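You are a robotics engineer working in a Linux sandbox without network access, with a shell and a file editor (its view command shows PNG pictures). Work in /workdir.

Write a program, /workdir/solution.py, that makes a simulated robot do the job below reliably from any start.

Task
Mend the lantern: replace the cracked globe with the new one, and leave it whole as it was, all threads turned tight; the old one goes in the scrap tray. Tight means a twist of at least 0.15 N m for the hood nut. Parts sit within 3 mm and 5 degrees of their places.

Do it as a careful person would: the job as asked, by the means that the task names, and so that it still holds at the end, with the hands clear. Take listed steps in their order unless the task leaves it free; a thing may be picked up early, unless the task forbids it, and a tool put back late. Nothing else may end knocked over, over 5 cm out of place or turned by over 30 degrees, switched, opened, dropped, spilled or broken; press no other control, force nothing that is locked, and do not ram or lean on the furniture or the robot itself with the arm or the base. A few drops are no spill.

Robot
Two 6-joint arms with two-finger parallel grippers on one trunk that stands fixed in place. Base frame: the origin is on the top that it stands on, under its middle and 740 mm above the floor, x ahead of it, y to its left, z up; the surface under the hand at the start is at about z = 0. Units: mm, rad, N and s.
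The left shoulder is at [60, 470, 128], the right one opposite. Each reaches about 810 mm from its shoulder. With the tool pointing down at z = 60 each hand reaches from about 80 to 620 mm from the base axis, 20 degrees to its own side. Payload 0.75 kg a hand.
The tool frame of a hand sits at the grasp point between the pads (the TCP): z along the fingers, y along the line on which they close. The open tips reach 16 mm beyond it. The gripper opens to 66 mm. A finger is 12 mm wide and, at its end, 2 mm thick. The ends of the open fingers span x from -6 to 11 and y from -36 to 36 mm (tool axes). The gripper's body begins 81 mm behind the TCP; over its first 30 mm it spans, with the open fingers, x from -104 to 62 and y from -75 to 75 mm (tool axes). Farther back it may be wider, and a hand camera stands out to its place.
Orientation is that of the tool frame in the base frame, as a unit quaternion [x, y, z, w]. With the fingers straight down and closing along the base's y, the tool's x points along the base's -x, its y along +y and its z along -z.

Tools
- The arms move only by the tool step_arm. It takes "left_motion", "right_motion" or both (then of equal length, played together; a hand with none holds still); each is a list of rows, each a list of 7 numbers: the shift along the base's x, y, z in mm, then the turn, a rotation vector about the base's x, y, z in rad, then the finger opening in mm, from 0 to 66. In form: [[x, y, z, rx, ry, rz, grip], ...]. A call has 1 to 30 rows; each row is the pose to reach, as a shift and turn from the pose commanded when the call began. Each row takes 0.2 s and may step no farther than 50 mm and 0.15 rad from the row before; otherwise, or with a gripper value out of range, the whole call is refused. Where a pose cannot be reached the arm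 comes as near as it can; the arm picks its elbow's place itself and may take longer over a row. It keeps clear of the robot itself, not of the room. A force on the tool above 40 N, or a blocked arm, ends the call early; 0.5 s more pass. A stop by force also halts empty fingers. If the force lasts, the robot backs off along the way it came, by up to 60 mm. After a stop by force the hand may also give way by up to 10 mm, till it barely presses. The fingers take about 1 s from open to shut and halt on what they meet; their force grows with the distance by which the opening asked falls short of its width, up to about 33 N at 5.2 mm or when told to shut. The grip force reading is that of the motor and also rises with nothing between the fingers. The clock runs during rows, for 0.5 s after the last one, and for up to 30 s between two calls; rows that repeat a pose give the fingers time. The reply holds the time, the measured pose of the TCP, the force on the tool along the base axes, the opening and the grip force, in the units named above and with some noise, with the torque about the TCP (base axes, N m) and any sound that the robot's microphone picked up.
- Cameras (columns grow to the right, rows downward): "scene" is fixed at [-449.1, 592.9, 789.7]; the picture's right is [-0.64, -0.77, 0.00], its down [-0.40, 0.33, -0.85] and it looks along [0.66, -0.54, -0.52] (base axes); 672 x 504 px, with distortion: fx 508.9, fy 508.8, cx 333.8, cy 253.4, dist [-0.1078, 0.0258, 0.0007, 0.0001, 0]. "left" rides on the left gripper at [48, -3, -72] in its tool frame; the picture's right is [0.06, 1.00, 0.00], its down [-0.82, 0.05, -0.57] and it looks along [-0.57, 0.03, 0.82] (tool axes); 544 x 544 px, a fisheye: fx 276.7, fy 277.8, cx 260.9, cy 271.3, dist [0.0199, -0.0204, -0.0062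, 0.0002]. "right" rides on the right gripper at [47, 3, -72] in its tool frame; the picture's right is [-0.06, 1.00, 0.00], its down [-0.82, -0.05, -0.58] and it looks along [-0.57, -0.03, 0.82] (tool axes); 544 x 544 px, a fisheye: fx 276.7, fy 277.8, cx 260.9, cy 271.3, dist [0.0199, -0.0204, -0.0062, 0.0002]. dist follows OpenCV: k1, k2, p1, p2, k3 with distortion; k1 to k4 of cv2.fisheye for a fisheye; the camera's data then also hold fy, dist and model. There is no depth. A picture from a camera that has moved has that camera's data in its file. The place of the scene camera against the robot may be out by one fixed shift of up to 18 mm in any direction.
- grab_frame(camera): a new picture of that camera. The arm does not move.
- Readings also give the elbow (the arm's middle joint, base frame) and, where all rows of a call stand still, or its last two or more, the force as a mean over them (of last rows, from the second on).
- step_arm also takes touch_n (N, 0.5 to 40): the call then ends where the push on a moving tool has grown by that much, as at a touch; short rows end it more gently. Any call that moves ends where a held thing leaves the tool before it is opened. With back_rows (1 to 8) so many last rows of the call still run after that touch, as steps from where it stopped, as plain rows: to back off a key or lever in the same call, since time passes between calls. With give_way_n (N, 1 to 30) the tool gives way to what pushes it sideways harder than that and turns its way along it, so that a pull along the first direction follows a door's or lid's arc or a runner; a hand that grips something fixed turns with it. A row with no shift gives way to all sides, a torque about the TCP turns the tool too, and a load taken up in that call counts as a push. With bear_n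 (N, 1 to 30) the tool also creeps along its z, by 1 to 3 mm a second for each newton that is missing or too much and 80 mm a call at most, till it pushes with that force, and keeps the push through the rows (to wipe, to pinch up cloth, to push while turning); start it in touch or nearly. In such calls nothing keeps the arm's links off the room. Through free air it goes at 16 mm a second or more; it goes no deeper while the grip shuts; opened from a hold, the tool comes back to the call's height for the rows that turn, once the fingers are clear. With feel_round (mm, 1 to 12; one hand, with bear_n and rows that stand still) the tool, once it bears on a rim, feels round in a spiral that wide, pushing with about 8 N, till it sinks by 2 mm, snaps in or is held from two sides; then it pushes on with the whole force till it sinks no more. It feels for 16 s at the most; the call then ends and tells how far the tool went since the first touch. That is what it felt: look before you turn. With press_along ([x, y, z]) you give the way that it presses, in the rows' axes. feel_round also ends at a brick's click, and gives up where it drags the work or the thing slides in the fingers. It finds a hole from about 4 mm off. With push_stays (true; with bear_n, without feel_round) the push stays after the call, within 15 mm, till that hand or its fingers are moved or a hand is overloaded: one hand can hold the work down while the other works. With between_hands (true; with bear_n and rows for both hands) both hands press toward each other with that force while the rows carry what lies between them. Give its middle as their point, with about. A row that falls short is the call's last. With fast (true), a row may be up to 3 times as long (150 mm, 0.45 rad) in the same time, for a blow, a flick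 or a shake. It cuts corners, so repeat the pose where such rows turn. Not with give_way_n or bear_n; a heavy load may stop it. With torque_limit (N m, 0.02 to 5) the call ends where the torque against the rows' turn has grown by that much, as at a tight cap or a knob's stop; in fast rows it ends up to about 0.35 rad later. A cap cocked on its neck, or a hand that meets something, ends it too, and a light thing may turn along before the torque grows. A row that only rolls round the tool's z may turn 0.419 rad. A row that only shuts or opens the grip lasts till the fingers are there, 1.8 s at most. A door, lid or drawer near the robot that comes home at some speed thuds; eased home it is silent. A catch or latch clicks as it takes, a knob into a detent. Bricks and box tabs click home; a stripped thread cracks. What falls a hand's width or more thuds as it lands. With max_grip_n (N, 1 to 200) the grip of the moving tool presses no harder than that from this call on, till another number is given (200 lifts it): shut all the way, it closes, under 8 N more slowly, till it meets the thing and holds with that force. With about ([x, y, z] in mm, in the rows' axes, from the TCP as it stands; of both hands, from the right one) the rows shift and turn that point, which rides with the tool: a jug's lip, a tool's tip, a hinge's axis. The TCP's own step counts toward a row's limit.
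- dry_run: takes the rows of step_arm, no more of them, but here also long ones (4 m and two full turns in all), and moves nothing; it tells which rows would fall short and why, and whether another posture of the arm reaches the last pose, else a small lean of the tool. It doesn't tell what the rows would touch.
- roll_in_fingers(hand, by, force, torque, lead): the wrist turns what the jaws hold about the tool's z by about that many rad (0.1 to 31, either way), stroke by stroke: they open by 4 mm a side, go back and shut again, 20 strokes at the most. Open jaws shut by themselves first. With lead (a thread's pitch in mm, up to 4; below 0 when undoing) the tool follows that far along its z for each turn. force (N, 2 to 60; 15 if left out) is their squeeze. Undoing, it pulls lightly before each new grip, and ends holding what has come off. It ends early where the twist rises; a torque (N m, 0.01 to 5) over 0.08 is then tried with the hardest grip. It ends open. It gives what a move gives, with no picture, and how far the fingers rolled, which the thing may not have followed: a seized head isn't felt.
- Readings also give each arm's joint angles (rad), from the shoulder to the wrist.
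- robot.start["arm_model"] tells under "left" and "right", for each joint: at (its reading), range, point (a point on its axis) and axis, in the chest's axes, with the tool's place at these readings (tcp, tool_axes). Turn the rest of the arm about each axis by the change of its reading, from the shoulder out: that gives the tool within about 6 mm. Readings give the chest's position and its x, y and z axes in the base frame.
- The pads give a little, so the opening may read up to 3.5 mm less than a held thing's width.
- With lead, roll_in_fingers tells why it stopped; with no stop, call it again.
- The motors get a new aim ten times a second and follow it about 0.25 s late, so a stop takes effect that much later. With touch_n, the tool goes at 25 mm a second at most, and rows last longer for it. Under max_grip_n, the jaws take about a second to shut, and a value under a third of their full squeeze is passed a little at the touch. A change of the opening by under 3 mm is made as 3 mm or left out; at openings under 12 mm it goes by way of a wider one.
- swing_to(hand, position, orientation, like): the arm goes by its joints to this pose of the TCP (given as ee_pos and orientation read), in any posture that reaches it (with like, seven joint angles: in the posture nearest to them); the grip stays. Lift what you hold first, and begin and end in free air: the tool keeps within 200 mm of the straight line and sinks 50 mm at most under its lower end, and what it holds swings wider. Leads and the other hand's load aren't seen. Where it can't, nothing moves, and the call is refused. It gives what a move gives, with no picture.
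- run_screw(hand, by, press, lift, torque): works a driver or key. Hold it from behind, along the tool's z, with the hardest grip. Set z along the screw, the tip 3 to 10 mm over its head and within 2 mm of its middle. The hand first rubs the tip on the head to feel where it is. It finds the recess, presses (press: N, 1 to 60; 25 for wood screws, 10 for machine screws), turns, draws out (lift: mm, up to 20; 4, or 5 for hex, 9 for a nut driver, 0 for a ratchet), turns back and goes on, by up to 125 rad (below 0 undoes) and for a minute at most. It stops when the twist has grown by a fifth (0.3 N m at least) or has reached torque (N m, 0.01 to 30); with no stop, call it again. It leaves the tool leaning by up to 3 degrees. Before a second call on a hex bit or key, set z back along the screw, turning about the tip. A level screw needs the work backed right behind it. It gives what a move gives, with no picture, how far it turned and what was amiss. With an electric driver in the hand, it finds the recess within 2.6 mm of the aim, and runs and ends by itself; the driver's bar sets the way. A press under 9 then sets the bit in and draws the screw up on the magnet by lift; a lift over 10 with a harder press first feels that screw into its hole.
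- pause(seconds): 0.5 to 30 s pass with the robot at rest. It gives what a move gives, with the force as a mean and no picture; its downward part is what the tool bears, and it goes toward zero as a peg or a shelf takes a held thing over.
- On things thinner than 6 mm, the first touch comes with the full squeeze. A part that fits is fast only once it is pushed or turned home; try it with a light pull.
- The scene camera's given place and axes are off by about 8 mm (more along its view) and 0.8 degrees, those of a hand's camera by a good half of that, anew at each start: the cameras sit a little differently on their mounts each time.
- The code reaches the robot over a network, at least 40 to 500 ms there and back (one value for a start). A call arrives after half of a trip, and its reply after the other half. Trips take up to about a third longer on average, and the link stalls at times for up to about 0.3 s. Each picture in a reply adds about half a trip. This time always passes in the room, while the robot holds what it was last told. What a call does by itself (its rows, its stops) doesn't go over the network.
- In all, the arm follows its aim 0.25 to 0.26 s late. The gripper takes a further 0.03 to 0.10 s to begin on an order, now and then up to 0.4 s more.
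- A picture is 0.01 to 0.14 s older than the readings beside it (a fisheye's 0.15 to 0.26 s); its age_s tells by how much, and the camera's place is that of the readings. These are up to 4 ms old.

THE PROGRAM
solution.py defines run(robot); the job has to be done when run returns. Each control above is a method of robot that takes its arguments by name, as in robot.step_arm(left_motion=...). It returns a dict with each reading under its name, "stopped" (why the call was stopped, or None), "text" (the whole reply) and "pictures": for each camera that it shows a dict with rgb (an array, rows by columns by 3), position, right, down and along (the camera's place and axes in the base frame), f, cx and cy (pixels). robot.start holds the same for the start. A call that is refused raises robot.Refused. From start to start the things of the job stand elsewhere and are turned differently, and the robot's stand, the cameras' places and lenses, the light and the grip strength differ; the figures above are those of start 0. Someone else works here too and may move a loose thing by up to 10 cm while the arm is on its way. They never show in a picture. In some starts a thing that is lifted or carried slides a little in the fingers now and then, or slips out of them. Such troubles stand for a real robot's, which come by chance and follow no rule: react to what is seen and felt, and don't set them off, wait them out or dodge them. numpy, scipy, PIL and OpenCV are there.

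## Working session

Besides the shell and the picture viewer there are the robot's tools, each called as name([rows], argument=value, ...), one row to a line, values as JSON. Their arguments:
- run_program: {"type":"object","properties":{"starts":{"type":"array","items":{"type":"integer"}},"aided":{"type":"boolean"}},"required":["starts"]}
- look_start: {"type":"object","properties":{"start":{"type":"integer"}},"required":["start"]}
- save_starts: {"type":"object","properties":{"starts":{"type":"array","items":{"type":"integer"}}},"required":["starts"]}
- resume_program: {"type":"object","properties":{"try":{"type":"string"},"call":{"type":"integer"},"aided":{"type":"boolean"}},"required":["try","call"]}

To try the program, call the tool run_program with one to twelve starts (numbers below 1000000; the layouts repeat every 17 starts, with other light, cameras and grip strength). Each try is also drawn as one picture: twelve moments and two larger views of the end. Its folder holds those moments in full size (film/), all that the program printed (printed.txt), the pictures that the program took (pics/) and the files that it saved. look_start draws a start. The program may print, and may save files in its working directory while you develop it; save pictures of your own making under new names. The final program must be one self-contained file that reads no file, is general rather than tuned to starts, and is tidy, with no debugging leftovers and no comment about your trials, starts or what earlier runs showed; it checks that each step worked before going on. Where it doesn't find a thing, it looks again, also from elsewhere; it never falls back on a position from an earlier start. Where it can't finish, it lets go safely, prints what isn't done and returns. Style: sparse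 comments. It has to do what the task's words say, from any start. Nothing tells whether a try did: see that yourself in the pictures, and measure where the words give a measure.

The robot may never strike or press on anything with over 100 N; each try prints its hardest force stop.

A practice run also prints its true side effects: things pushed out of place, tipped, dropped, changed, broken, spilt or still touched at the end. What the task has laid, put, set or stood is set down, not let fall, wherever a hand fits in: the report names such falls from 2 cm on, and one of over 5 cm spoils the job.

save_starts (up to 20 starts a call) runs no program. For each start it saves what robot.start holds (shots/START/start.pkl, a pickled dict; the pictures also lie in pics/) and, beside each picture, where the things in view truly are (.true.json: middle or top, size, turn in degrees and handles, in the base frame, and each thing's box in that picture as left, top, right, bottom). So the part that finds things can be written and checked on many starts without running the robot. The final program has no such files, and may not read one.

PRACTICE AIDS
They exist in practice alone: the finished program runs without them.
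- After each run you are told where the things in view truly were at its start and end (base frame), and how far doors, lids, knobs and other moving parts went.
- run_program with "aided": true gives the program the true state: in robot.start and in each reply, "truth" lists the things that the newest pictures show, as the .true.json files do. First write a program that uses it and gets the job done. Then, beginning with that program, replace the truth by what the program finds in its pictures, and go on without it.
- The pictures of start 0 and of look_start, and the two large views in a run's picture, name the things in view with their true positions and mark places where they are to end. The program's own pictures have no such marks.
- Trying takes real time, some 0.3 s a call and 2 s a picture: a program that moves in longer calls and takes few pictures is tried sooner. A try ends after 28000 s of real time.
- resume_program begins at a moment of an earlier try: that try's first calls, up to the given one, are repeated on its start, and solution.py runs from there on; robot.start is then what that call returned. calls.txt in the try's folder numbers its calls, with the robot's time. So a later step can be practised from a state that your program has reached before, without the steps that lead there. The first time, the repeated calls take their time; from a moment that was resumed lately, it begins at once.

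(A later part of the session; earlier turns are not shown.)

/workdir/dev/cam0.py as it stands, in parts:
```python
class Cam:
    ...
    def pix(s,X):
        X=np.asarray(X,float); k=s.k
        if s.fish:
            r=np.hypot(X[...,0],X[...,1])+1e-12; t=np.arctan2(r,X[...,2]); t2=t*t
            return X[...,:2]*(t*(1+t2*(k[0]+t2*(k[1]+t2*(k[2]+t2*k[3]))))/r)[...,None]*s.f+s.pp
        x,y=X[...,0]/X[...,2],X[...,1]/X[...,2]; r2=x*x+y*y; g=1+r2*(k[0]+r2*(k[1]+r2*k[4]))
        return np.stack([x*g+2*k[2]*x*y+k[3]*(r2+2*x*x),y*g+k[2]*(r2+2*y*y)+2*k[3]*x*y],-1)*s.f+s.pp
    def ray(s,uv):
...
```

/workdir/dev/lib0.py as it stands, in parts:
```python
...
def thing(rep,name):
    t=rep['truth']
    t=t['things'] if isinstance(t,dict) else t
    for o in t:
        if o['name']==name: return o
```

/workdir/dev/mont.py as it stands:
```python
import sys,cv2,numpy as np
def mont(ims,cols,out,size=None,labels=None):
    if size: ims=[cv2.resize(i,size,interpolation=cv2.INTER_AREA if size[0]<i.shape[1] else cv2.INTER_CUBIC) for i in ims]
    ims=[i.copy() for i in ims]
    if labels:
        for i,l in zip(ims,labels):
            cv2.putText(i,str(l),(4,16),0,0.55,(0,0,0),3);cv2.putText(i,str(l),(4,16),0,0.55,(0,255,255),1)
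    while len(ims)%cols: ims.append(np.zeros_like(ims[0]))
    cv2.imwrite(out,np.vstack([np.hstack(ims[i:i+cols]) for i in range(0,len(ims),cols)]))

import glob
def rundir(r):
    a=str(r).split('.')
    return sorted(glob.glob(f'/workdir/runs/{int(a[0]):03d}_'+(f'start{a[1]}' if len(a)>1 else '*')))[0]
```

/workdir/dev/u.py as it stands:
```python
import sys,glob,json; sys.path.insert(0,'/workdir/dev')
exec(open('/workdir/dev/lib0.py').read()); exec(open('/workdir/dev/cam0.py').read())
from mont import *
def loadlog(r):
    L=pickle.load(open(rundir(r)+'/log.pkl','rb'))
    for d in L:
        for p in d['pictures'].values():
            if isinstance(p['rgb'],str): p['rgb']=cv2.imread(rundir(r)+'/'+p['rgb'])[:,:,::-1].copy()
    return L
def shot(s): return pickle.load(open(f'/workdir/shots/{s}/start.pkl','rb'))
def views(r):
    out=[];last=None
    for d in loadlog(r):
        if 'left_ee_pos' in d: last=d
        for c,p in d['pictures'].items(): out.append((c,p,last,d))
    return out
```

```bash
cd /workdir && cat > dev/v0.py <<'EOF'
from scipy.ndimage import gaussian_filter1d, uniform_filter1d
ANG=np.linspace(0,2*np.pi,96,endpoint=False)
def unit(v): return v/np.linalg.norm(v,axis=-1,keepdims=True)
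def rotv(v): return Rot.from_rotvec(v).as_matrix()
def ramp(x,a,b): return np.clip((x-a)/(b-a),0,1)
def redness(c):
    r,g,b=np.moveaxis(c,-1,0)
    return ramp((r-np.maximum(g,b))/(r+15),.2,.4)*ramp((g-b)/(r-b+15+abs(r-b)*0).clip(15),.42,.25)
def brassness(c):
    r,g,b=np.moveaxis(c,-1,0); h=(g-b)/(r-b).clip(15)
    return ramp((r-b)/(r+15),.3,.45)*ramp(h,.35,.5)*ramp(h,1.1,.95)
def blueness(c):
    r,g,b=np.moveaxis(c,-1,0)
    return ramp((b-r)/(b+15),.15,.3)*ramp((b-g)/(b+15),.04,.13)
def darkness(c): return ramp(c.max(-1),125,90)*ramp(np.ptp(c,axis=-1),30,18)
def profiles(img,uv,nrm,offs,half=1):
    tan=nrm[:,::-1]*[1,-1]; acc=0
    for t in range(-half,half+1):
        P=(uv[:,None]+nrm[:,None]*offs[None,:,None]+t*tan[:,None]).astype(np.float32)
        acc=acc+cv2.remap(img,P[...,0],P[...,1],cv2.INTER_LINEAR)
    return acc/(2*half+1)
def find_edges(img,uv,nrm,reach,kind):
    offs=np.arange(-reach-5,reach+5.01,.5); pr=profiles(img,uv,nrm,offs); n=np.arange(len(uv))
    m=uniform_filter1d(kind(pr),5,axis=1); step=m[:,5:-15]-m[:,15:-5]
    g=gaussian_filter1d(pr,1.6,axis=1,order=1); mag=np.linalg.norm(g,axis=2)
    sc=step*np.sqrt(mag[:,10:-10]); i=sc.argmax(1); ok=step[n,i]>.45; i=i+10
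    d=pr[n,i+5]-pr[n,i-5]; g=(g*unit(d+1e-6)[:,None]).sum(2)
    i=i+g[n[:,None],i[:,None]+np.arange(-3,4)].argmax(1)-3
    a,b,c=g[n,i-1],g[n,i],g[n,i+1]; ok&=(b>=a)&(b>=c)&(b>2)
    return uv+nrm*(offs[i]+.25*(a-c)/np.minimum(a-2*b+c,-1e-6))[:,None],ok,pr[n,i+7]
def hull(prof,eye):
    prof=np.asarray(prof,float)
    P=np.stack([np.outer(prof[:,0],np.cos(ANG)),np.outer(prof[:,0],np.sin(ANG)),np.outer(prof[:,1],ANG*0+1)],-1).reshape(-1,3)
    w=unit(P.mean(0)-eye); a=unit(np.cross(w,[.3,.5,.81] if abs(w@[.3,.5,.81])<.9 else [1,0,0])); B=np.column_stack([a,np.cross(w,a),w])
    Q=(P-eye)@B; q=Q[:,:2]/Q[:,2:]
    i=cv2.convexHull((q*1000).astype(np.float32),returnPoints=False).ravel()
    return P[i],q[i],B
def silhouette(prof,eye,gap=.012):
    P,q,B=hull(prof,eye); P=np.vstack([P,P[:1]]); q=np.vstack([q,q[:1]])
    s=np.r_[0,np.cumsum(np.linalg.norm(np.diff(q,axis=0),axis=1))]
    t=np.linspace(0,s[-1],int(np.clip(s[-1]/gap,24,160)),endpoint=False)
    f=lambda t:np.column_stack([np.interp(t%s[-1],s,P[:,k]) for k in range(3)])
    X=f(t); N=unit(np.cross(f(t+.002)-f(t-.002),X-eye))
    return X,N*np.sign(((X-P.mean(0))*N).sum(1))[:,None]
def covered(prof,eye,X,margin):
    _,q,B=hull(prof,eye); Q=(X-eye)@B; x=Q[:,:2]/Q[:,2:]
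    e=np.roll(q,-1,0)-q; n=unit(e[:,::-1]*[1,-1]); n*=np.sign(((q-q.mean(0))*n).sum(1))[:,None]
    return ((x@n.T-(q*n).sum(1)).max(1)<margin)
EOF
cat > dev/modelfit.py <<'EOF'
exec(open('/workdir/dev/u.py').read()); exec(open('/workdir/dev/v0.py').read())
from scipy.optimize import least_squares
M0={'can':([(38,2),(48,7),(52,16),(52,56),(48,68),(38,80),(22,88)],blueness),
 'hood':([(42,190),(42,192.5),(31,200),(18,206)],redness),
 'chim':([(18,206),(18,220),(16,222)],redness),
 'nut':([(12,226),(12,239),(10,241.5),(6,242)],brassness),
 'neck':([(12,88),(12,112)],brassness)}
def samples(M,cam,R,c):
    out=[]
    for k,(prof,kind) in M.items():
        X,N=silhouette(prof,c); keep=np.ones(len(X),bool)
        for j,(p2,k2) in list(M.items())+[('cup',([(14,110),(35,120),(35,132),(29,194)],None))]:
            if j==k: continue
            z2=np.mean(p2,0)[1]; z1=np.mean(prof,0)[1]
            if k2 is kind or (c[2]-min(np.array(p2)[:,1]))*(z2-z1)>0 or (c[2]-max(np.array(p2)[:,1]))*(z2-z1)>0: keep&=~covered(p2,c,X,.008)
        X,N=X[keep],N[keep]
        if len(X)==0: continue
        uv=cam.pix((X-c)@R); n=unit(cam.pix((X+.1*N-c)@R)-uv)
        ok=(np.linalg.norm(uv-cam.pp,axis=1)<285)&(uv.min(1)>6)&(uv.max(1)<538)
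        if ok.any(): out.append((k,X[ok],N[ok],uv[ok],n[ok]))
    return out
def measure(M,cam,img,R,c,reach):
    out=[]
    for k,X,N,uv,n in samples(M,cam,R,c):
        e,ok,oc=find_edges(img,uv,n,reach,M[k][1])
        if not ok.any(): continue
        d=cam.ray(e[ok]); N=N[ok]@R; N=unit(N-d*(d*N).sum(1)[:,None]); out.append((k,N,np.linalg.norm(X[ok]-c,axis=1),e[ok]))
    return out
def resid(M,obs,R,c):
    r=[]
    for k,N,dist,e in obs:
        p=np.asarray(M[k][0],float); n=N@R.T
        r.append(((np.hypot(n[:,0],n[:,1])[:,None]*p[:,0]+n[:,2:]*p[:,1]).max(1)-n@c)/dist*277)
    return np.concatenate(r)
def fitpose(M,cam,img,R0,c0,reaches=(25,15,8,4,3,2),x=None):
    x=np.zeros(6) if x is None else x
    pose=lambda x:(rotv(x[3:]/57.3)@R0,c0+x[:3])
    for reach in reaches:
        obs=measure(M,cam,img,*pose(x),reach); s=max(.3,reach/6)
        for it in range(5):
            r=resid(M,obs,*pose(x)); J=np.column_stack([(resid(M,obs,*pose(x+.01*e))-r)/.01 for e in np.eye(6)])
            w=1/(1+(r/(2*s*(3 if it==0 else 1)))**2)/s**2; Pm=np.diag(1/np.array([10,10,10,2,2,2.])**2)
            x=x-np.linalg.solve(J.T@(J*w[:,None])+Pm,J.T@(w*r)+Pm@x)
    return x,pose(x),obs
def draw(M,cam,R,c,obs=None,k=1):
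    im=cv2.resize(cam.rgb[:,:,::-1],None,fx=k,fy=k,interpolation=cv2.INTER_CUBIC)
    for _,X,N,uv,n in samples(M,cam,R,c):
        for u in uv: cv2.circle(im,tuple(np.round((u+.5)*k-.5).astype(int)),1,(255,0,255),-1)
    return im
if __name__=='__main__':
    D=[]
    for run in('4.5','4.15'):
        V=views(run); L=np.array(thing(V[0][3],'hood nut')['centre'])*[1,1,0]
        for i,(h,p,rd,d) in enumerate(V):
            if h=='scene' or i<3 or i in(34,45): continue
            cam=Cam(p); img=p['rgb'].astype(np.float32)
            try: x,(R,c),obs=fitpose(M0,cam,img,cam.R,cam.c-L)
            except Exception as e: print(i,e); continue
            r=resid(M0,obs,R,c); D.append(dict(run=run,i=i,h=h,cam=cam,img=img,L=L,x=x,R=R,c=c,obs=obs,rd=rd))
    M=dict(M0); v0=np.concatenate([np.ravel(p) for p,_ in M0.values()]).astype(float); v=v0.copy()
    sig=np.full(len(v),2.); o=len(M0['can'][0])*2; sig[o:o+3]=.05
    def mk(v):
        M={};o=0
        for k,(p,kind) in M0.items(): M[k]=(v[o:o+2*len(p)].reshape(-1,2),kind); o+=2*len(p)
        return M
    for it in range(8):
        H=np.diag(1/sig**2);g=(v-v0)/sig**2;allr=[]
        for d in D:
            cam=d['cam']; d['x'],(R,c),obs=fitpose(M,cam,d['img'],cam.R,cam.c-d['L'],(4,2) if it<3 else (2,),d['x']); d.update(R=R,c=c,obs=obs)
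            r=resid(M,obs,R,c); allr.append(r); w=1/(1+(r/.6)**2)/.5**2
            Jp=np.column_stack([(resid(M,obs,rotv(e[3:]*.01/57.3)@R,c+.01*e[:3])-r)/.01 for e in np.eye(6)])
            Jm=np.column_stack([(resid(mk(v+.05*e),obs,R,c)-r)/.05 for e in np.eye(len(v))])
            A=np.linalg.inv(Jp.T@(Jp*w[:,None])+np.diag(1/np.array([10,10,10,2,2,2.])**2)); Bm=Jm.T@(Jp*w[:,None])
            H+=Jm.T@(Jm*w[:,None])-Bm@A@Bm.T; g+=Jm.T@(w*r)
        v=v-np.linalg.solve(H,g); M=mk(v); print(it,np.median(abs(np.concatenate(allr))))
    for k in M: print(k,np.round(M[k][0],2).tolist())
    pickle.dump(({k:M[k][0] for k in M},[{k:d[k] for k in('run','i','h','L','x','R','c','rd')}|dict(R0=d['cam'].R,c0=d['cam'].c) for d in D]),open('/workdir/dev/fit1.pkl','wb'))
    sel=[d for d in D if d['run']=='4.15' and d['i'] in(4,25,27,30,37,41)]
    mont([draw(M,d['cam'],d['R'],d['c'],k=2.5)[:950,400:1000] for d in sel],3,'/workdir/view/a.png')
EOF
time python3 dev/modelfit.py
```

```text
0 0.2276570936152658
1 0.1983617618872712
2 0.18614835912110464
3 0.18064208816950497
4 0.1812079331567637
5 0.18020614639531313
6 0.18387013351021253
7 0.18446419977806677
can [[38.0, 2.0], [43.12, 8.97], [49.92, 18.63], [53.2, 47.75], [50.26, 62.49], [42.25, 79.06], [22.0, 88.0]]
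hood [[42.1, 190.12], [42.02, 191.72], [32.22, 197.28], [20.5, 203.67]]
chim [[17.83, 206.46], [17.32, 221.18], [16.36, 222.22]]
nut [[11.23, 224.89], [12.42, 236.8], [11.3, 239.28], [10.01, 239.66]]
neck [[10.8, 93.65], [12.05, 104.72]]
real	0m14.457s
user	0m14.031s
sys	0m0.501s
```

View /workdir/view/a.png

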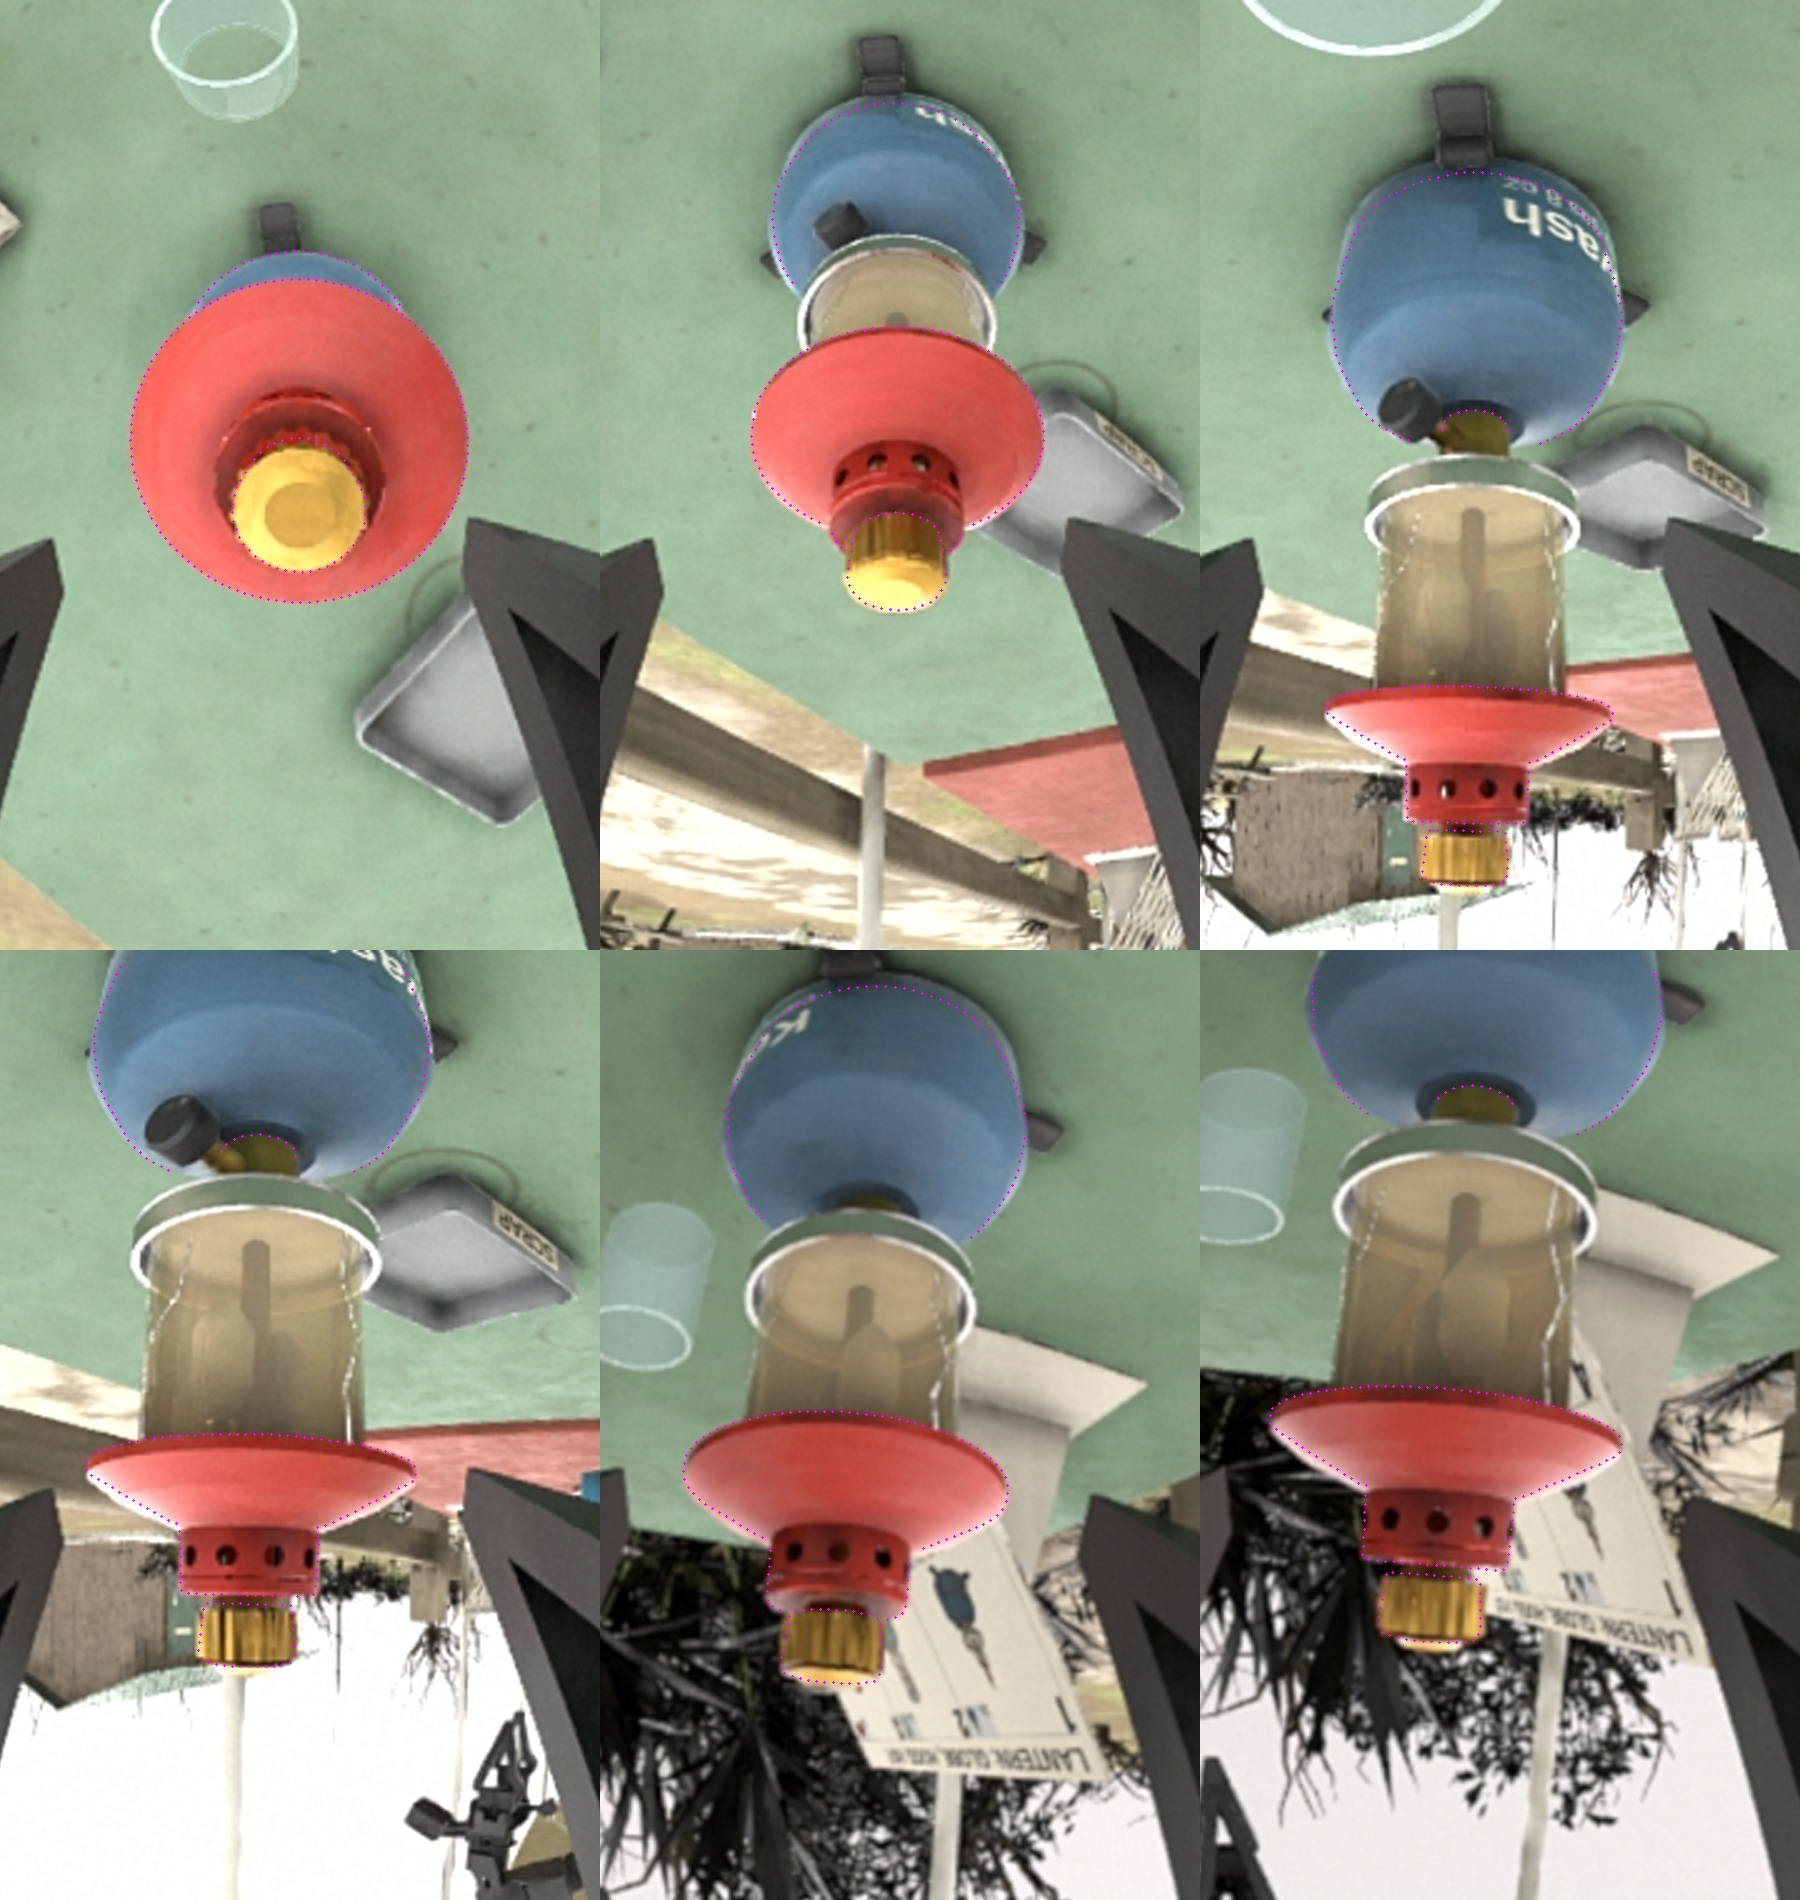

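```bash
cd /workdir && cat >> dev/v0.py <<'EOF'
def find_ridges(img,uv,nrm,reach,width=1.0):
    offs=np.arange(-reach-5,reach+5.01,.5); pr=profiles(img,uv,nrm,offs).min(2); n=np.arange(len(uv))
    g=gaussian_filter1d(pr,2*width,axis=1); sc=g[:,10:-10]-np.maximum(g[:,3:-17],g[:,17:-3]); i=sc.argmax(1); ok=sc[n,i]>8; i=i+10
    h=-gaussian_filter1d(pr,3*width,axis=1,order=2)
    i=i+h[n[:,None],i[:,None]+np.arange(-2,3)].argmax(1)-2
    a,b,c=h[n,i-1],h[n,i],h[n,i+1]; ok&=(b>=a)&(b>=c)
    return uv+nrm*(offs[i]+.25*(a-c)/np.minimum(a-2*b+c,-1e-6))[:,None],ok,None
FM=[4.87,13.96,.06,-26.55,6.05,2.5,11.1,14.81]; FX=4.06
def finger_outline(gap):
    w,zt,y0,cx,cy,t,dx,dy=FM; P=[];T=[]
    for s in(-1,1):
        g=gap/2+y0
        A=np.array([w,s*g,zt]);B=np.array([-w,s*g,zt]);C=np.array([cx,s*(g+cy),zt-60]);A2=np.array([w,s*(g+t),zt]);D=np.array([dx,s*(g+dy),zt-30])
        for p,q,f in((D,A2,np.linspace(0,.9,14)),(A,B,np.linspace(.2,.8,6)),(B,C,np.linspace(.06,1,20))):
            P.append(p+(q-p)*f[:,None]);T.append(np.tile((q-p)/np.linalg.norm(q-p)*-s,(len(f),1)))
    return np.vstack(P)+[FX,0,0],np.vstack(T)
def mount(h,items):
    cs=[];Rs=[];L=[]
    for p,rd in items:
        cam=Cam(p); Rt=Rot.from_quat(rd[h+'_orientation']).as_matrix(); t=np.array(rd[h+'_ee_pos'])
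        cs.append(Rt.T@(cam.c-t));Rs.append(Rt.T@cam.R);L.append((cam,p['rgb'].astype(np.float32),rd[h+'_finger_gap']))
    c0=np.mean(cs,0); R0=Rot.from_matrix(Rs).mean().as_matrix()
    def nrm(R,c,P,T):
        uv=cam.pix((P-c)@R); return uv,unit(cam.pix((P+.1*T-c)@R)-uv)[:,::-1]*[1,-1]
    cam,img,gap=L[0]; gr=cv2.GaussianBlur(np.minimum(img.max(2),130),(0,0),2); P,T=finger_outline(gap); k=P[:,2]>-2; best=(-1e9,)
    for dz in(-10,-5,0,5,10):
      for dx in np.arange(-10,10.1,1.5):
        for dy in np.arange(-9,9.1,1.5):
            uv,n=nrm(R0,c0+[dx,dy,dz],P[k],T[k]); pr=profiles(gr,uv,n,np.array([-3,3.]),0)
            best=max(best,((pr[:,1]-pr[:,0]).mean(),dx,dy,dz))
    x=np.r_[best[1:],0,0,0.]; pose=lambda x:(R0@rotv(x[3:]/57.3),c0+x[:3])
    for reach in(10,6,4,2,2):
        Ps=[];E=[];N=[]
        for cam,img,gap in L:
            P,T=finger_outline(gap); uv,n=nrm(*pose(x),P,T); e,ok,_=find_edges(img,uv,n,reach,darkness); Ps.append(P[ok]);E.append(e[ok]);N.append(n[ok])
        P,E,N=map(np.vstack,(Ps,E,N)); f=lambda x:((cam.pix((P-pose(x)[1])@pose(x)[0])-E)*N).sum(1); s=max(.15,reach/10)
        for it in range(4):
            r=f(x); J=np.column_stack([(f(x+.01*e)-r)/.01 for e in np.eye(6)]); w=1/(1+(r/(2*s))**2)/s**2/len(L)**.5; Pm=np.diag(1/np.array([5,5,5,.3,.3,.3])**2)
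            x=x-np.linalg.solve(J.T@(J*w[:,None])+Pm,J.T@(w*r)+Pm@x)
    return pose(x),x,np.median(abs(f(x)))
EOF
python3 - <<'EOF'
s=open('/workdir/dev/modelfit.py').read()
s=s.replace("[(38,2),(48,7),(52,16),(52,56),(48,68),(38,80),(22,88)]","[(46,4),(52,8),(54,14),(54,60),(50,72),(38,84),(22,90)]")
s=s.replace("'neck':([(12,88),(12,112)],brassness)}","'rim':([(34,133)],'ridge')}")
s=s.replace("e,ok,oc=find_edges(img,uv,n,reach,M[k][1])","e,ok,oc=find_edges(img,uv,n,reach,M[k][1]) if M[k][1]!='ridge' else find_ridges(img,uv,n,min(reach,6))")
s=s.replace("if j==k: continue","if j==k or j=='rim' or (k=='rim' and j=='cup'): continue")
s=s.replace("        X,N=X[keep],N[keep]\n","        if k=='rim': keep&=(X[:,:2]@c[:2]>0)|~covered([(29,124),(29,194)],c,X,.01)\n        if k=='can': keep&=X[:,2]>11\n        X,N=X[keep],N[keep]\n")
open('/workdir/dev/modelfit.py','w').write(s)
EOF
python3 dev/modelfit.py; cat > dev/chk1.py <<'EOF'
exec(open('/workdir/dev/u.py').read()); exec(open('/workdir/dev/v0.py').read())
M,D=pickle.load(open('/workdir/dev/fit1.pkl','rb'))
for run in('4.5','4.15'):
    V=views(run)
    for h in('right','left'):
        (Rm,cm),x,e=mount(h,[(p,rd) for c,p,rd,d in V if c==h][:12]); print(run,h,x,e)
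        for d in D:
            if d['run']==run and d['h']==h:
                rd=d['rd']; Rt=d['R']@Rm.T; t=d['c']-Rt@cm+d['L']; Rr=Rot.from_quat(rd[h+'_orientation']).as_matrix()
                print(d['i'],t-rd[h+'_ee_pos'],np.degrees(Rot.from_matrix(Rt@Rr.T).as_rotvec()),np.array(rd[h+'_joint angles']))
EOF
python3 dev/chk1.py
```

```text
0 0.18775480501199826
1 0.1643223769559879
2 0.1691374808906088
3 0.16722630766314048
4 0.16897252425794831
5 0.16773811756810358
6 0.1687643512570853
7 0.17177141440507776
can [[46.0, 4.0], [52.0, 8.0], [53.3, 14.67], [53.73, 46.18], [51.85, 57.21], [42.75, 81.39], [24.12, 90.24]]
hood [[42.15, 190.09], [42.08, 191.44], [29.99, 199.06], [17.55, 204.76]]
chim [[18.72, 204.73], [16.44, 222.35], [16.49, 222.28]]
nut [[10.96, 224.35], [12.39, 237.01], [11.34, 239.31], [3.95, 241.15]]
rim [[32.97, 132.3]]
4.5 right [ 1.5   2.55 -5.16 -0.16 -0.09  0.26] 0.06415148992320946
3 [ 3.64 -6.95 -2.78] [-1.99  0.76  0.16] [1.06 0.14 0.   1.06 0.01 1.95 0.01]
4 [ 4.42 -6.82 -2.6 ] [-1.93  0.87  0.19] [1.06 0.1  0.   1.28 0.01 1.78 0.01]
5 [ 4.42 -6.94 -2.92] [-1.91  0.69  0.2 ] [1.06 0.1  0.   1.29 0.   1.78 0.79]
6 [ 4.35 -6.94 -2.33] [-2.4   0.57  0.32] [ 1.07  0.1   0.    1.28 -0.01  1.78  1.59]
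7 [ 4.03 -6.85 -2.26] [-2.77  0.68  0.57] [ 1.07  0.1   0.    1.27 -0.01  1.8   2.4 ]
8 [ 4.37 -7.18 -2.02] [-2.68  0.85  0.53] [ 1.07  0.1   0.    1.26 -0.01  1.81  2.9 ]
9 [ 4.14 -6.98 -2.34] [-2.69  0.58  0.46] [ 1.07  0.1   0.    1.26 -0.01  1.8   2.41]
10 [ 4.47 -6.92 -2.42] [-2.39  0.49  0.3 ] [ 1.07  0.1   0.    1.27 -0.01  1.79  1.61]
11 [ 4.92 -6.41 -2.8 ] [-2.38  0.83  0.25] [ 1.07  0.1   0.    1.28 -0.    1.78  0.81]
12 [ 4.07 -6.54 -2.73] [-2.1   0.81  0.11] [1.07 0.1  0.   1.28 0.01 1.77 0.  ]
13 [ 3.58 -6.36 -2.56] [-2.25  1.04  0.14] [ 1.06  0.1   0.    1.28  0.01  1.79 -0.79]
14 [ 3.79 -6.78 -2.58] [-2.33  1.07  0.32] [ 1.06  0.1   0.    1.27  0.01  1.8  -1.59]
15 [ 3.83 -6.53 -2.23] [-2.56  0.97  0.46] [ 1.06  0.1   0.    1.27  0.    1.8  -2.4 ]
16 [ 3.88 -7.03 -2.14] [-2.53  0.87  0.64] [ 1.06  0.1   0.    1.26  0.    1.81 -2.9 ]
17 [ 3.79 -6.3  -2.44] [-2.57  1.24  0.32] [ 1.06  0.1   0.    1.26  0.01  1.8  -1.61]
18 [ 4.21 -6.62 -2.71] [-1.92  0.84  0.04] [ 1.06  0.1   0.    1.28  0.    1.78 -0.01]
19 [ 5.13 -6.73 -2.49] [-2.22  1.11  0.29] [ 1.06  0.25  0.    1.01  0.    1.89 -0.01]
20 [ 4.24 -5.33 -1.92] [-2.57  1.37  0.04] [ 1.06 -0.03  0.    1.38  0.    1.8  -0.  ]
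21 [ 4.13 -3.44 -0.17] [-3.17  1.88 -0.03] [ 1.07 -0.17  0.    1.53  0.    1.79  0.  ]
22 [ 6.78 -5.93 -1.66] [-1.95  1.28  0.03] [1.19 0.11 0.   1.21 0.   1.84 0.13]
23 [ 1.77 -6.3  -2.21] [-2.32  0.7   0.3 ] [ 0.93  0.11  0.    1.2   0.01  1.84 -0.13]
24 [ 1.76 -4.37 -4.3 ] [-2.52  0.17  0.15] [ 1.05 -0.62  0.    1.87  0.01  1.38 -0.02]
25 [ 3.78 -3.08 -5.48] [-2.6  -0.01  0.02] [ 1.06 -0.47  0.    1.9   0.01  1.18 -0.01]
26 [ 2.95 -1.76 -5.61] [-2.5  -0.33 -0.01] [ 1.06 -0.72  0.    2.3   0.01  0.79 -0.01]
27 [  9.88  11.58 -13.3 ] [ 1.71 -3.73  0.07] [ 1.06 -0.79  0.    2.49  0.02  0.66 -0.02]
28 [ 12.05  17.36 -10.88] [ 1.16 -2.69  0.23] [ 1.06 -0.86  0.    2.62  0.02  0.6  -0.02]
29 [11.47 17.87 -7.87] [ 0.42 -3.89  0.17] [ 1.06 -0.83  0.    2.72  0.02  0.21 -0.02]
30 [  7.39   8.57 -10.52] [ 1.12 -3.47 -0.04] [ 1.06 -0.8   0.    2.55  0.01  0.35 -0.01]
31 [ 8.1  13.03 -8.38] [-0.99 -4.49 -0.12] [ 1.07 -0.83  0.    2.71  0.08 -0.05 -0.08]
32 [12.15 15.73 -6.9 ] [-0.64 -1.99 -0.22] [ 1.06 -0.73  0.    2.99 -0.01 -0.69  0.01]
33 [ 23.89 -14.29  -6.31] [-3.52 -1.55 -3.34] [ 1.06 -1.08  0.    2.4   0.01  0.78 -0.01]
4.5 left [-1.56  1.04  5.27 -0.21  0.56 -0.29] 0.0655650083405826
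35 [-7.   -2.44 -0.37] [ 0.41 -2.02 -1.51] [ 1.28  0.26  0.    0.99 -0.    1.38  0.01]
36 [-3.38 -1.94 -0.96] [ 0.34 -2.17 -0.86] [ 1.28  0.48  0.    0.78 -0.    1.37  0.01]
37 [-3.21 -2.37 -0.35] [ 0.89 -3.27 -0.93] [ 1.28  0.18  0.    1.5  -0.01  0.7   0.01]
38 [-3.58 -2.93  0.  ] [ 0.97 -3.24 -1.04] [ 1.28  0.14  0.    1.72 -0.01  0.52  0.01]
39 [-4.41 -2.86  1.02] [ 1.59 -3.12 -1.13] [ 1.28  0.1   0.    1.87 -0.01  0.41  0.01]
40 [-1.24 -2.84  0.68] [ 1.49 -4.38 -0.55] [ 1.28  0.12  0.    1.93 -0.06  0.04  0.07]
41 [-0.45 -1.58  0.42] [ 1.2  -4.18 -0.48] [ 1.28  0.12  0.    1.77 -0.    0.21  0.01]
42 [ 1.61 -1.07  1.4 ] [ 1.57 -5.08  0.01] [ 1.28  0.13  0.    1.93  0.02 -0.22 -0.01]
43 [ 4.75 -0.76  1.84] [ 1.57 -5.19  0.72] [ 1.28  0.21  0.    2.13  0.01 -0.77 -0.  ]
44 [-4.06  0.08 -0.43] [ 0.7  -4.39 -0.85] [ 1.28 -0.13  0.    1.86 -0.    0.4   0.01]
4.15 right [  4.58  -0.61 -17.95  -0.03  -0.2   -0.34] 0.06674125195953845
3 [ 4.13 -0.17 -5.85] [-2.96 -2.19 -0.15] [1.   0.18 0.   0.99 0.01 1.97 0.01]
4 [ 5.15 -0.45 -5.9 ] [-2.8  -2.42 -0.2 ] [1.   0.14 0.   1.23 0.01 1.79 0.  ]
5 [ 5.32 -1.15 -5.67] [-2.9  -2.59 -0.01] [ 1.01  0.14  0.    1.23 -0.    1.79  0.79]
6 [ 5.35 -1.12 -5.4 ] [-3.26 -2.4  -0.05] [ 1.01  0.14  0.    1.23 -0.01  1.8   1.6 ]
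7 [ 5.14 -1.38 -5.57] [-3.36 -2.27 -0.11] [ 1.01  0.14  0.    1.22 -0.01  1.81  2.4 ]
8 [ 4.94 -1.51 -5.33] [-3.46 -2.28 -0.16] [ 1.01  0.14  0.    1.22 -0.01  1.81  2.9 ]
9 [ 5.36 -1.55 -5.51] [-3.37 -2.18 -0.11] [ 1.01  0.14  0.    1.22 -0.01  1.81  2.41]
10 [ 5.34 -1.2  -5.34] [-3.18 -2.49 -0.08] [ 1.02  0.14  0.    1.22 -0.01  1.79  1.61]
11 [ 5.38 -1.04 -5.77] [-2.99 -2.61 -0.02] [ 1.02  0.14  0.    1.23 -0.    1.79  0.81]
12 [ 5.18 -0.91 -5.81] [-2.81 -2.37 -0.1 ] [1.01 0.14 0.   1.23 0.01 1.79 0.  ]
13 [ 4.96 -0.87 -5.94] [-2.99 -2.02 -0.26] [ 1.01  0.14  0.    1.22  0.01  1.81 -0.8 ]
14 [ 4.6  -0.43 -5.89] [-3.3  -1.85 -0.36] [ 1.01  0.14  0.    1.21  0.01  1.82 -1.6 ]
15 [ 4.62 -1.07 -5.66] [-3.52 -2.03 -0.38] [ 1.01  0.15  0.    1.21  0.    1.83 -2.4 ]
16 [ 4.7  -1.15 -5.66] [-3.41 -2.16 -0.26] [ 1.01  0.15  0.    1.21 -0.01  1.82 -2.89]
17 [ 4.67 -0.77 -5.81] [-3.24 -1.91 -0.29] [ 1.01  0.15  0.    1.21  0.01  1.82 -1.61]
18 [ 4.95 -0.89 -5.81] [-2.8  -2.36 -0.09] [ 1.01  0.14  0.    1.22  0.01  1.79 -0.  ]
19 [ 4.7   0.28 -5.86] [-3.08 -2.01 -0.09] [ 1.01  0.31  0.    0.93  0.01  1.92 -0.  ]
20 [ 5.61  0.02 -6.07] [-3.14 -1.94 -0.22] [ 1.01  0.01  0.    1.33  0.01  1.81 -0.  ]
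21 [ 6.4   1.   -4.52] [-3.84 -1.68 -0.11] [ 1.01 -0.13  0.    1.49  0.01  1.8  -0.01]
22 [ 5.71  0.48 -5.9 ] [-2.62 -2.5  -0.12] [1.13 0.15 0.   1.15 0.01 1.85 0.13]
23 [ 4.29 -1.38 -5.86] [-3.19 -1.67 -0.06] [ 0.88  0.15  0.    1.15  0.01  1.85 -0.13]
24 [ 6.68  2.36 -4.96] [-3.77 -2.34 -0.02] [ 1.   -0.58  0.    1.84  0.01  1.36 -0.01]
25 [ 5.63  1.4  -5.41] [-3.27 -2.49  0.09] [ 1.   -0.42  0.    1.87  0.01  1.17 -0.01]
26 [ 2.58  2.1  -5.28] [-3.05 -2.97  0.15] [ 1.01 -0.68  0.    2.28  0.01  0.77 -0.01]
27 [ 1.99  3.69 -5.82] [-3.34 -2.76  0.27] [ 1.01 -0.74  0.    2.47  0.01  0.64 -0.  ]
28 [ 1.2   4.57 -4.13] [-4.09 -2.17  0.46] [ 1.01 -0.81  0.    2.6   0.01  0.57 -0.01]
29 [ 9.07 21.33 -6.1 ] [-2.2  -6.06  0.56] [ 1.   -0.78  0.    2.7   0.13  0.17 -0.13]
30 [  5.39  14.09 -11.35] [ 0.45 -6.47  0.35] [ 1.   -0.75  0.    2.53  0.07  0.33 -0.07]
31 [  2.28  17.72 -10.68] [ 0.88 -6.47  0.73] [ 1.   -0.77  0.    2.65  0.2   0.03 -0.2 ]
32 [-0.13 23.36 -6.16] [-0.56 -4.34  1.17] [ 1.   -0.72  0.    2.92 -0.04 -0.56  0.03]
33 [ 3.19  1.71 -5.56] [-3.15 -3.11 -0.12] [ 0.99 -1.    0.    2.35  0.03  0.82 -0.03]
4.15 left [-2.62 -0.42 -1.68  0.3   0.34  0.06] 0.06510810060808715
35 [ 0.46 -2.42  3.17] [-1.24  1.23 -0.19] [1.24 0.29 0.   0.95 0.   1.39 0.01]
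36 [-0.53 -2.36  1.77] [-1.48  0.93 -0.3 ] [1.24 0.52 0.   0.73 0.   1.39 0.01]
37 [ 0.16 -2.64  3.66] [-1.81  0.81 -0.27] [1.24 0.2  0.   1.47 0.   0.71 0.01]
38 [ 1.2  -3.32  3.8 ] [-1.64  1.06 -0.18] [1.24 0.16 0.   1.69 0.   0.53 0.  ]
39 [ 1.28 -3.91  5.49] [-0.59  1.14 -0.24] [1.24 0.13 0.   1.84 0.   0.41 0.  ]
40 [ 2.21 -4.    5.54] [-1.2   1.24 -0.2 ] [ 1.24  0.15  0.    1.9  -0.02  0.05  0.02]
41 [ 1.04 -2.12  4.8 ] [-1.97  1.09 -0.31] [ 1.24  0.15  0.    1.74 -0.    0.23  0.01]
42 [ 1.45 -2.15  6.3 ] [-1.54  1.1  -0.17] [ 1.24  0.15  0.    1.89 -0.01 -0.21  0.01]
43 [ 3.17 -2.99  5.75] [-1.74  0.55 -0.32] [ 1.24  0.23  0.    2.1   0.   -0.76 -0.01]
44 [0.4  0.82 4.4 ] [-2.41  0.85 -0.24] [ 1.24 -0.1   0.    1.83 -0.01  0.4   0.01]
```

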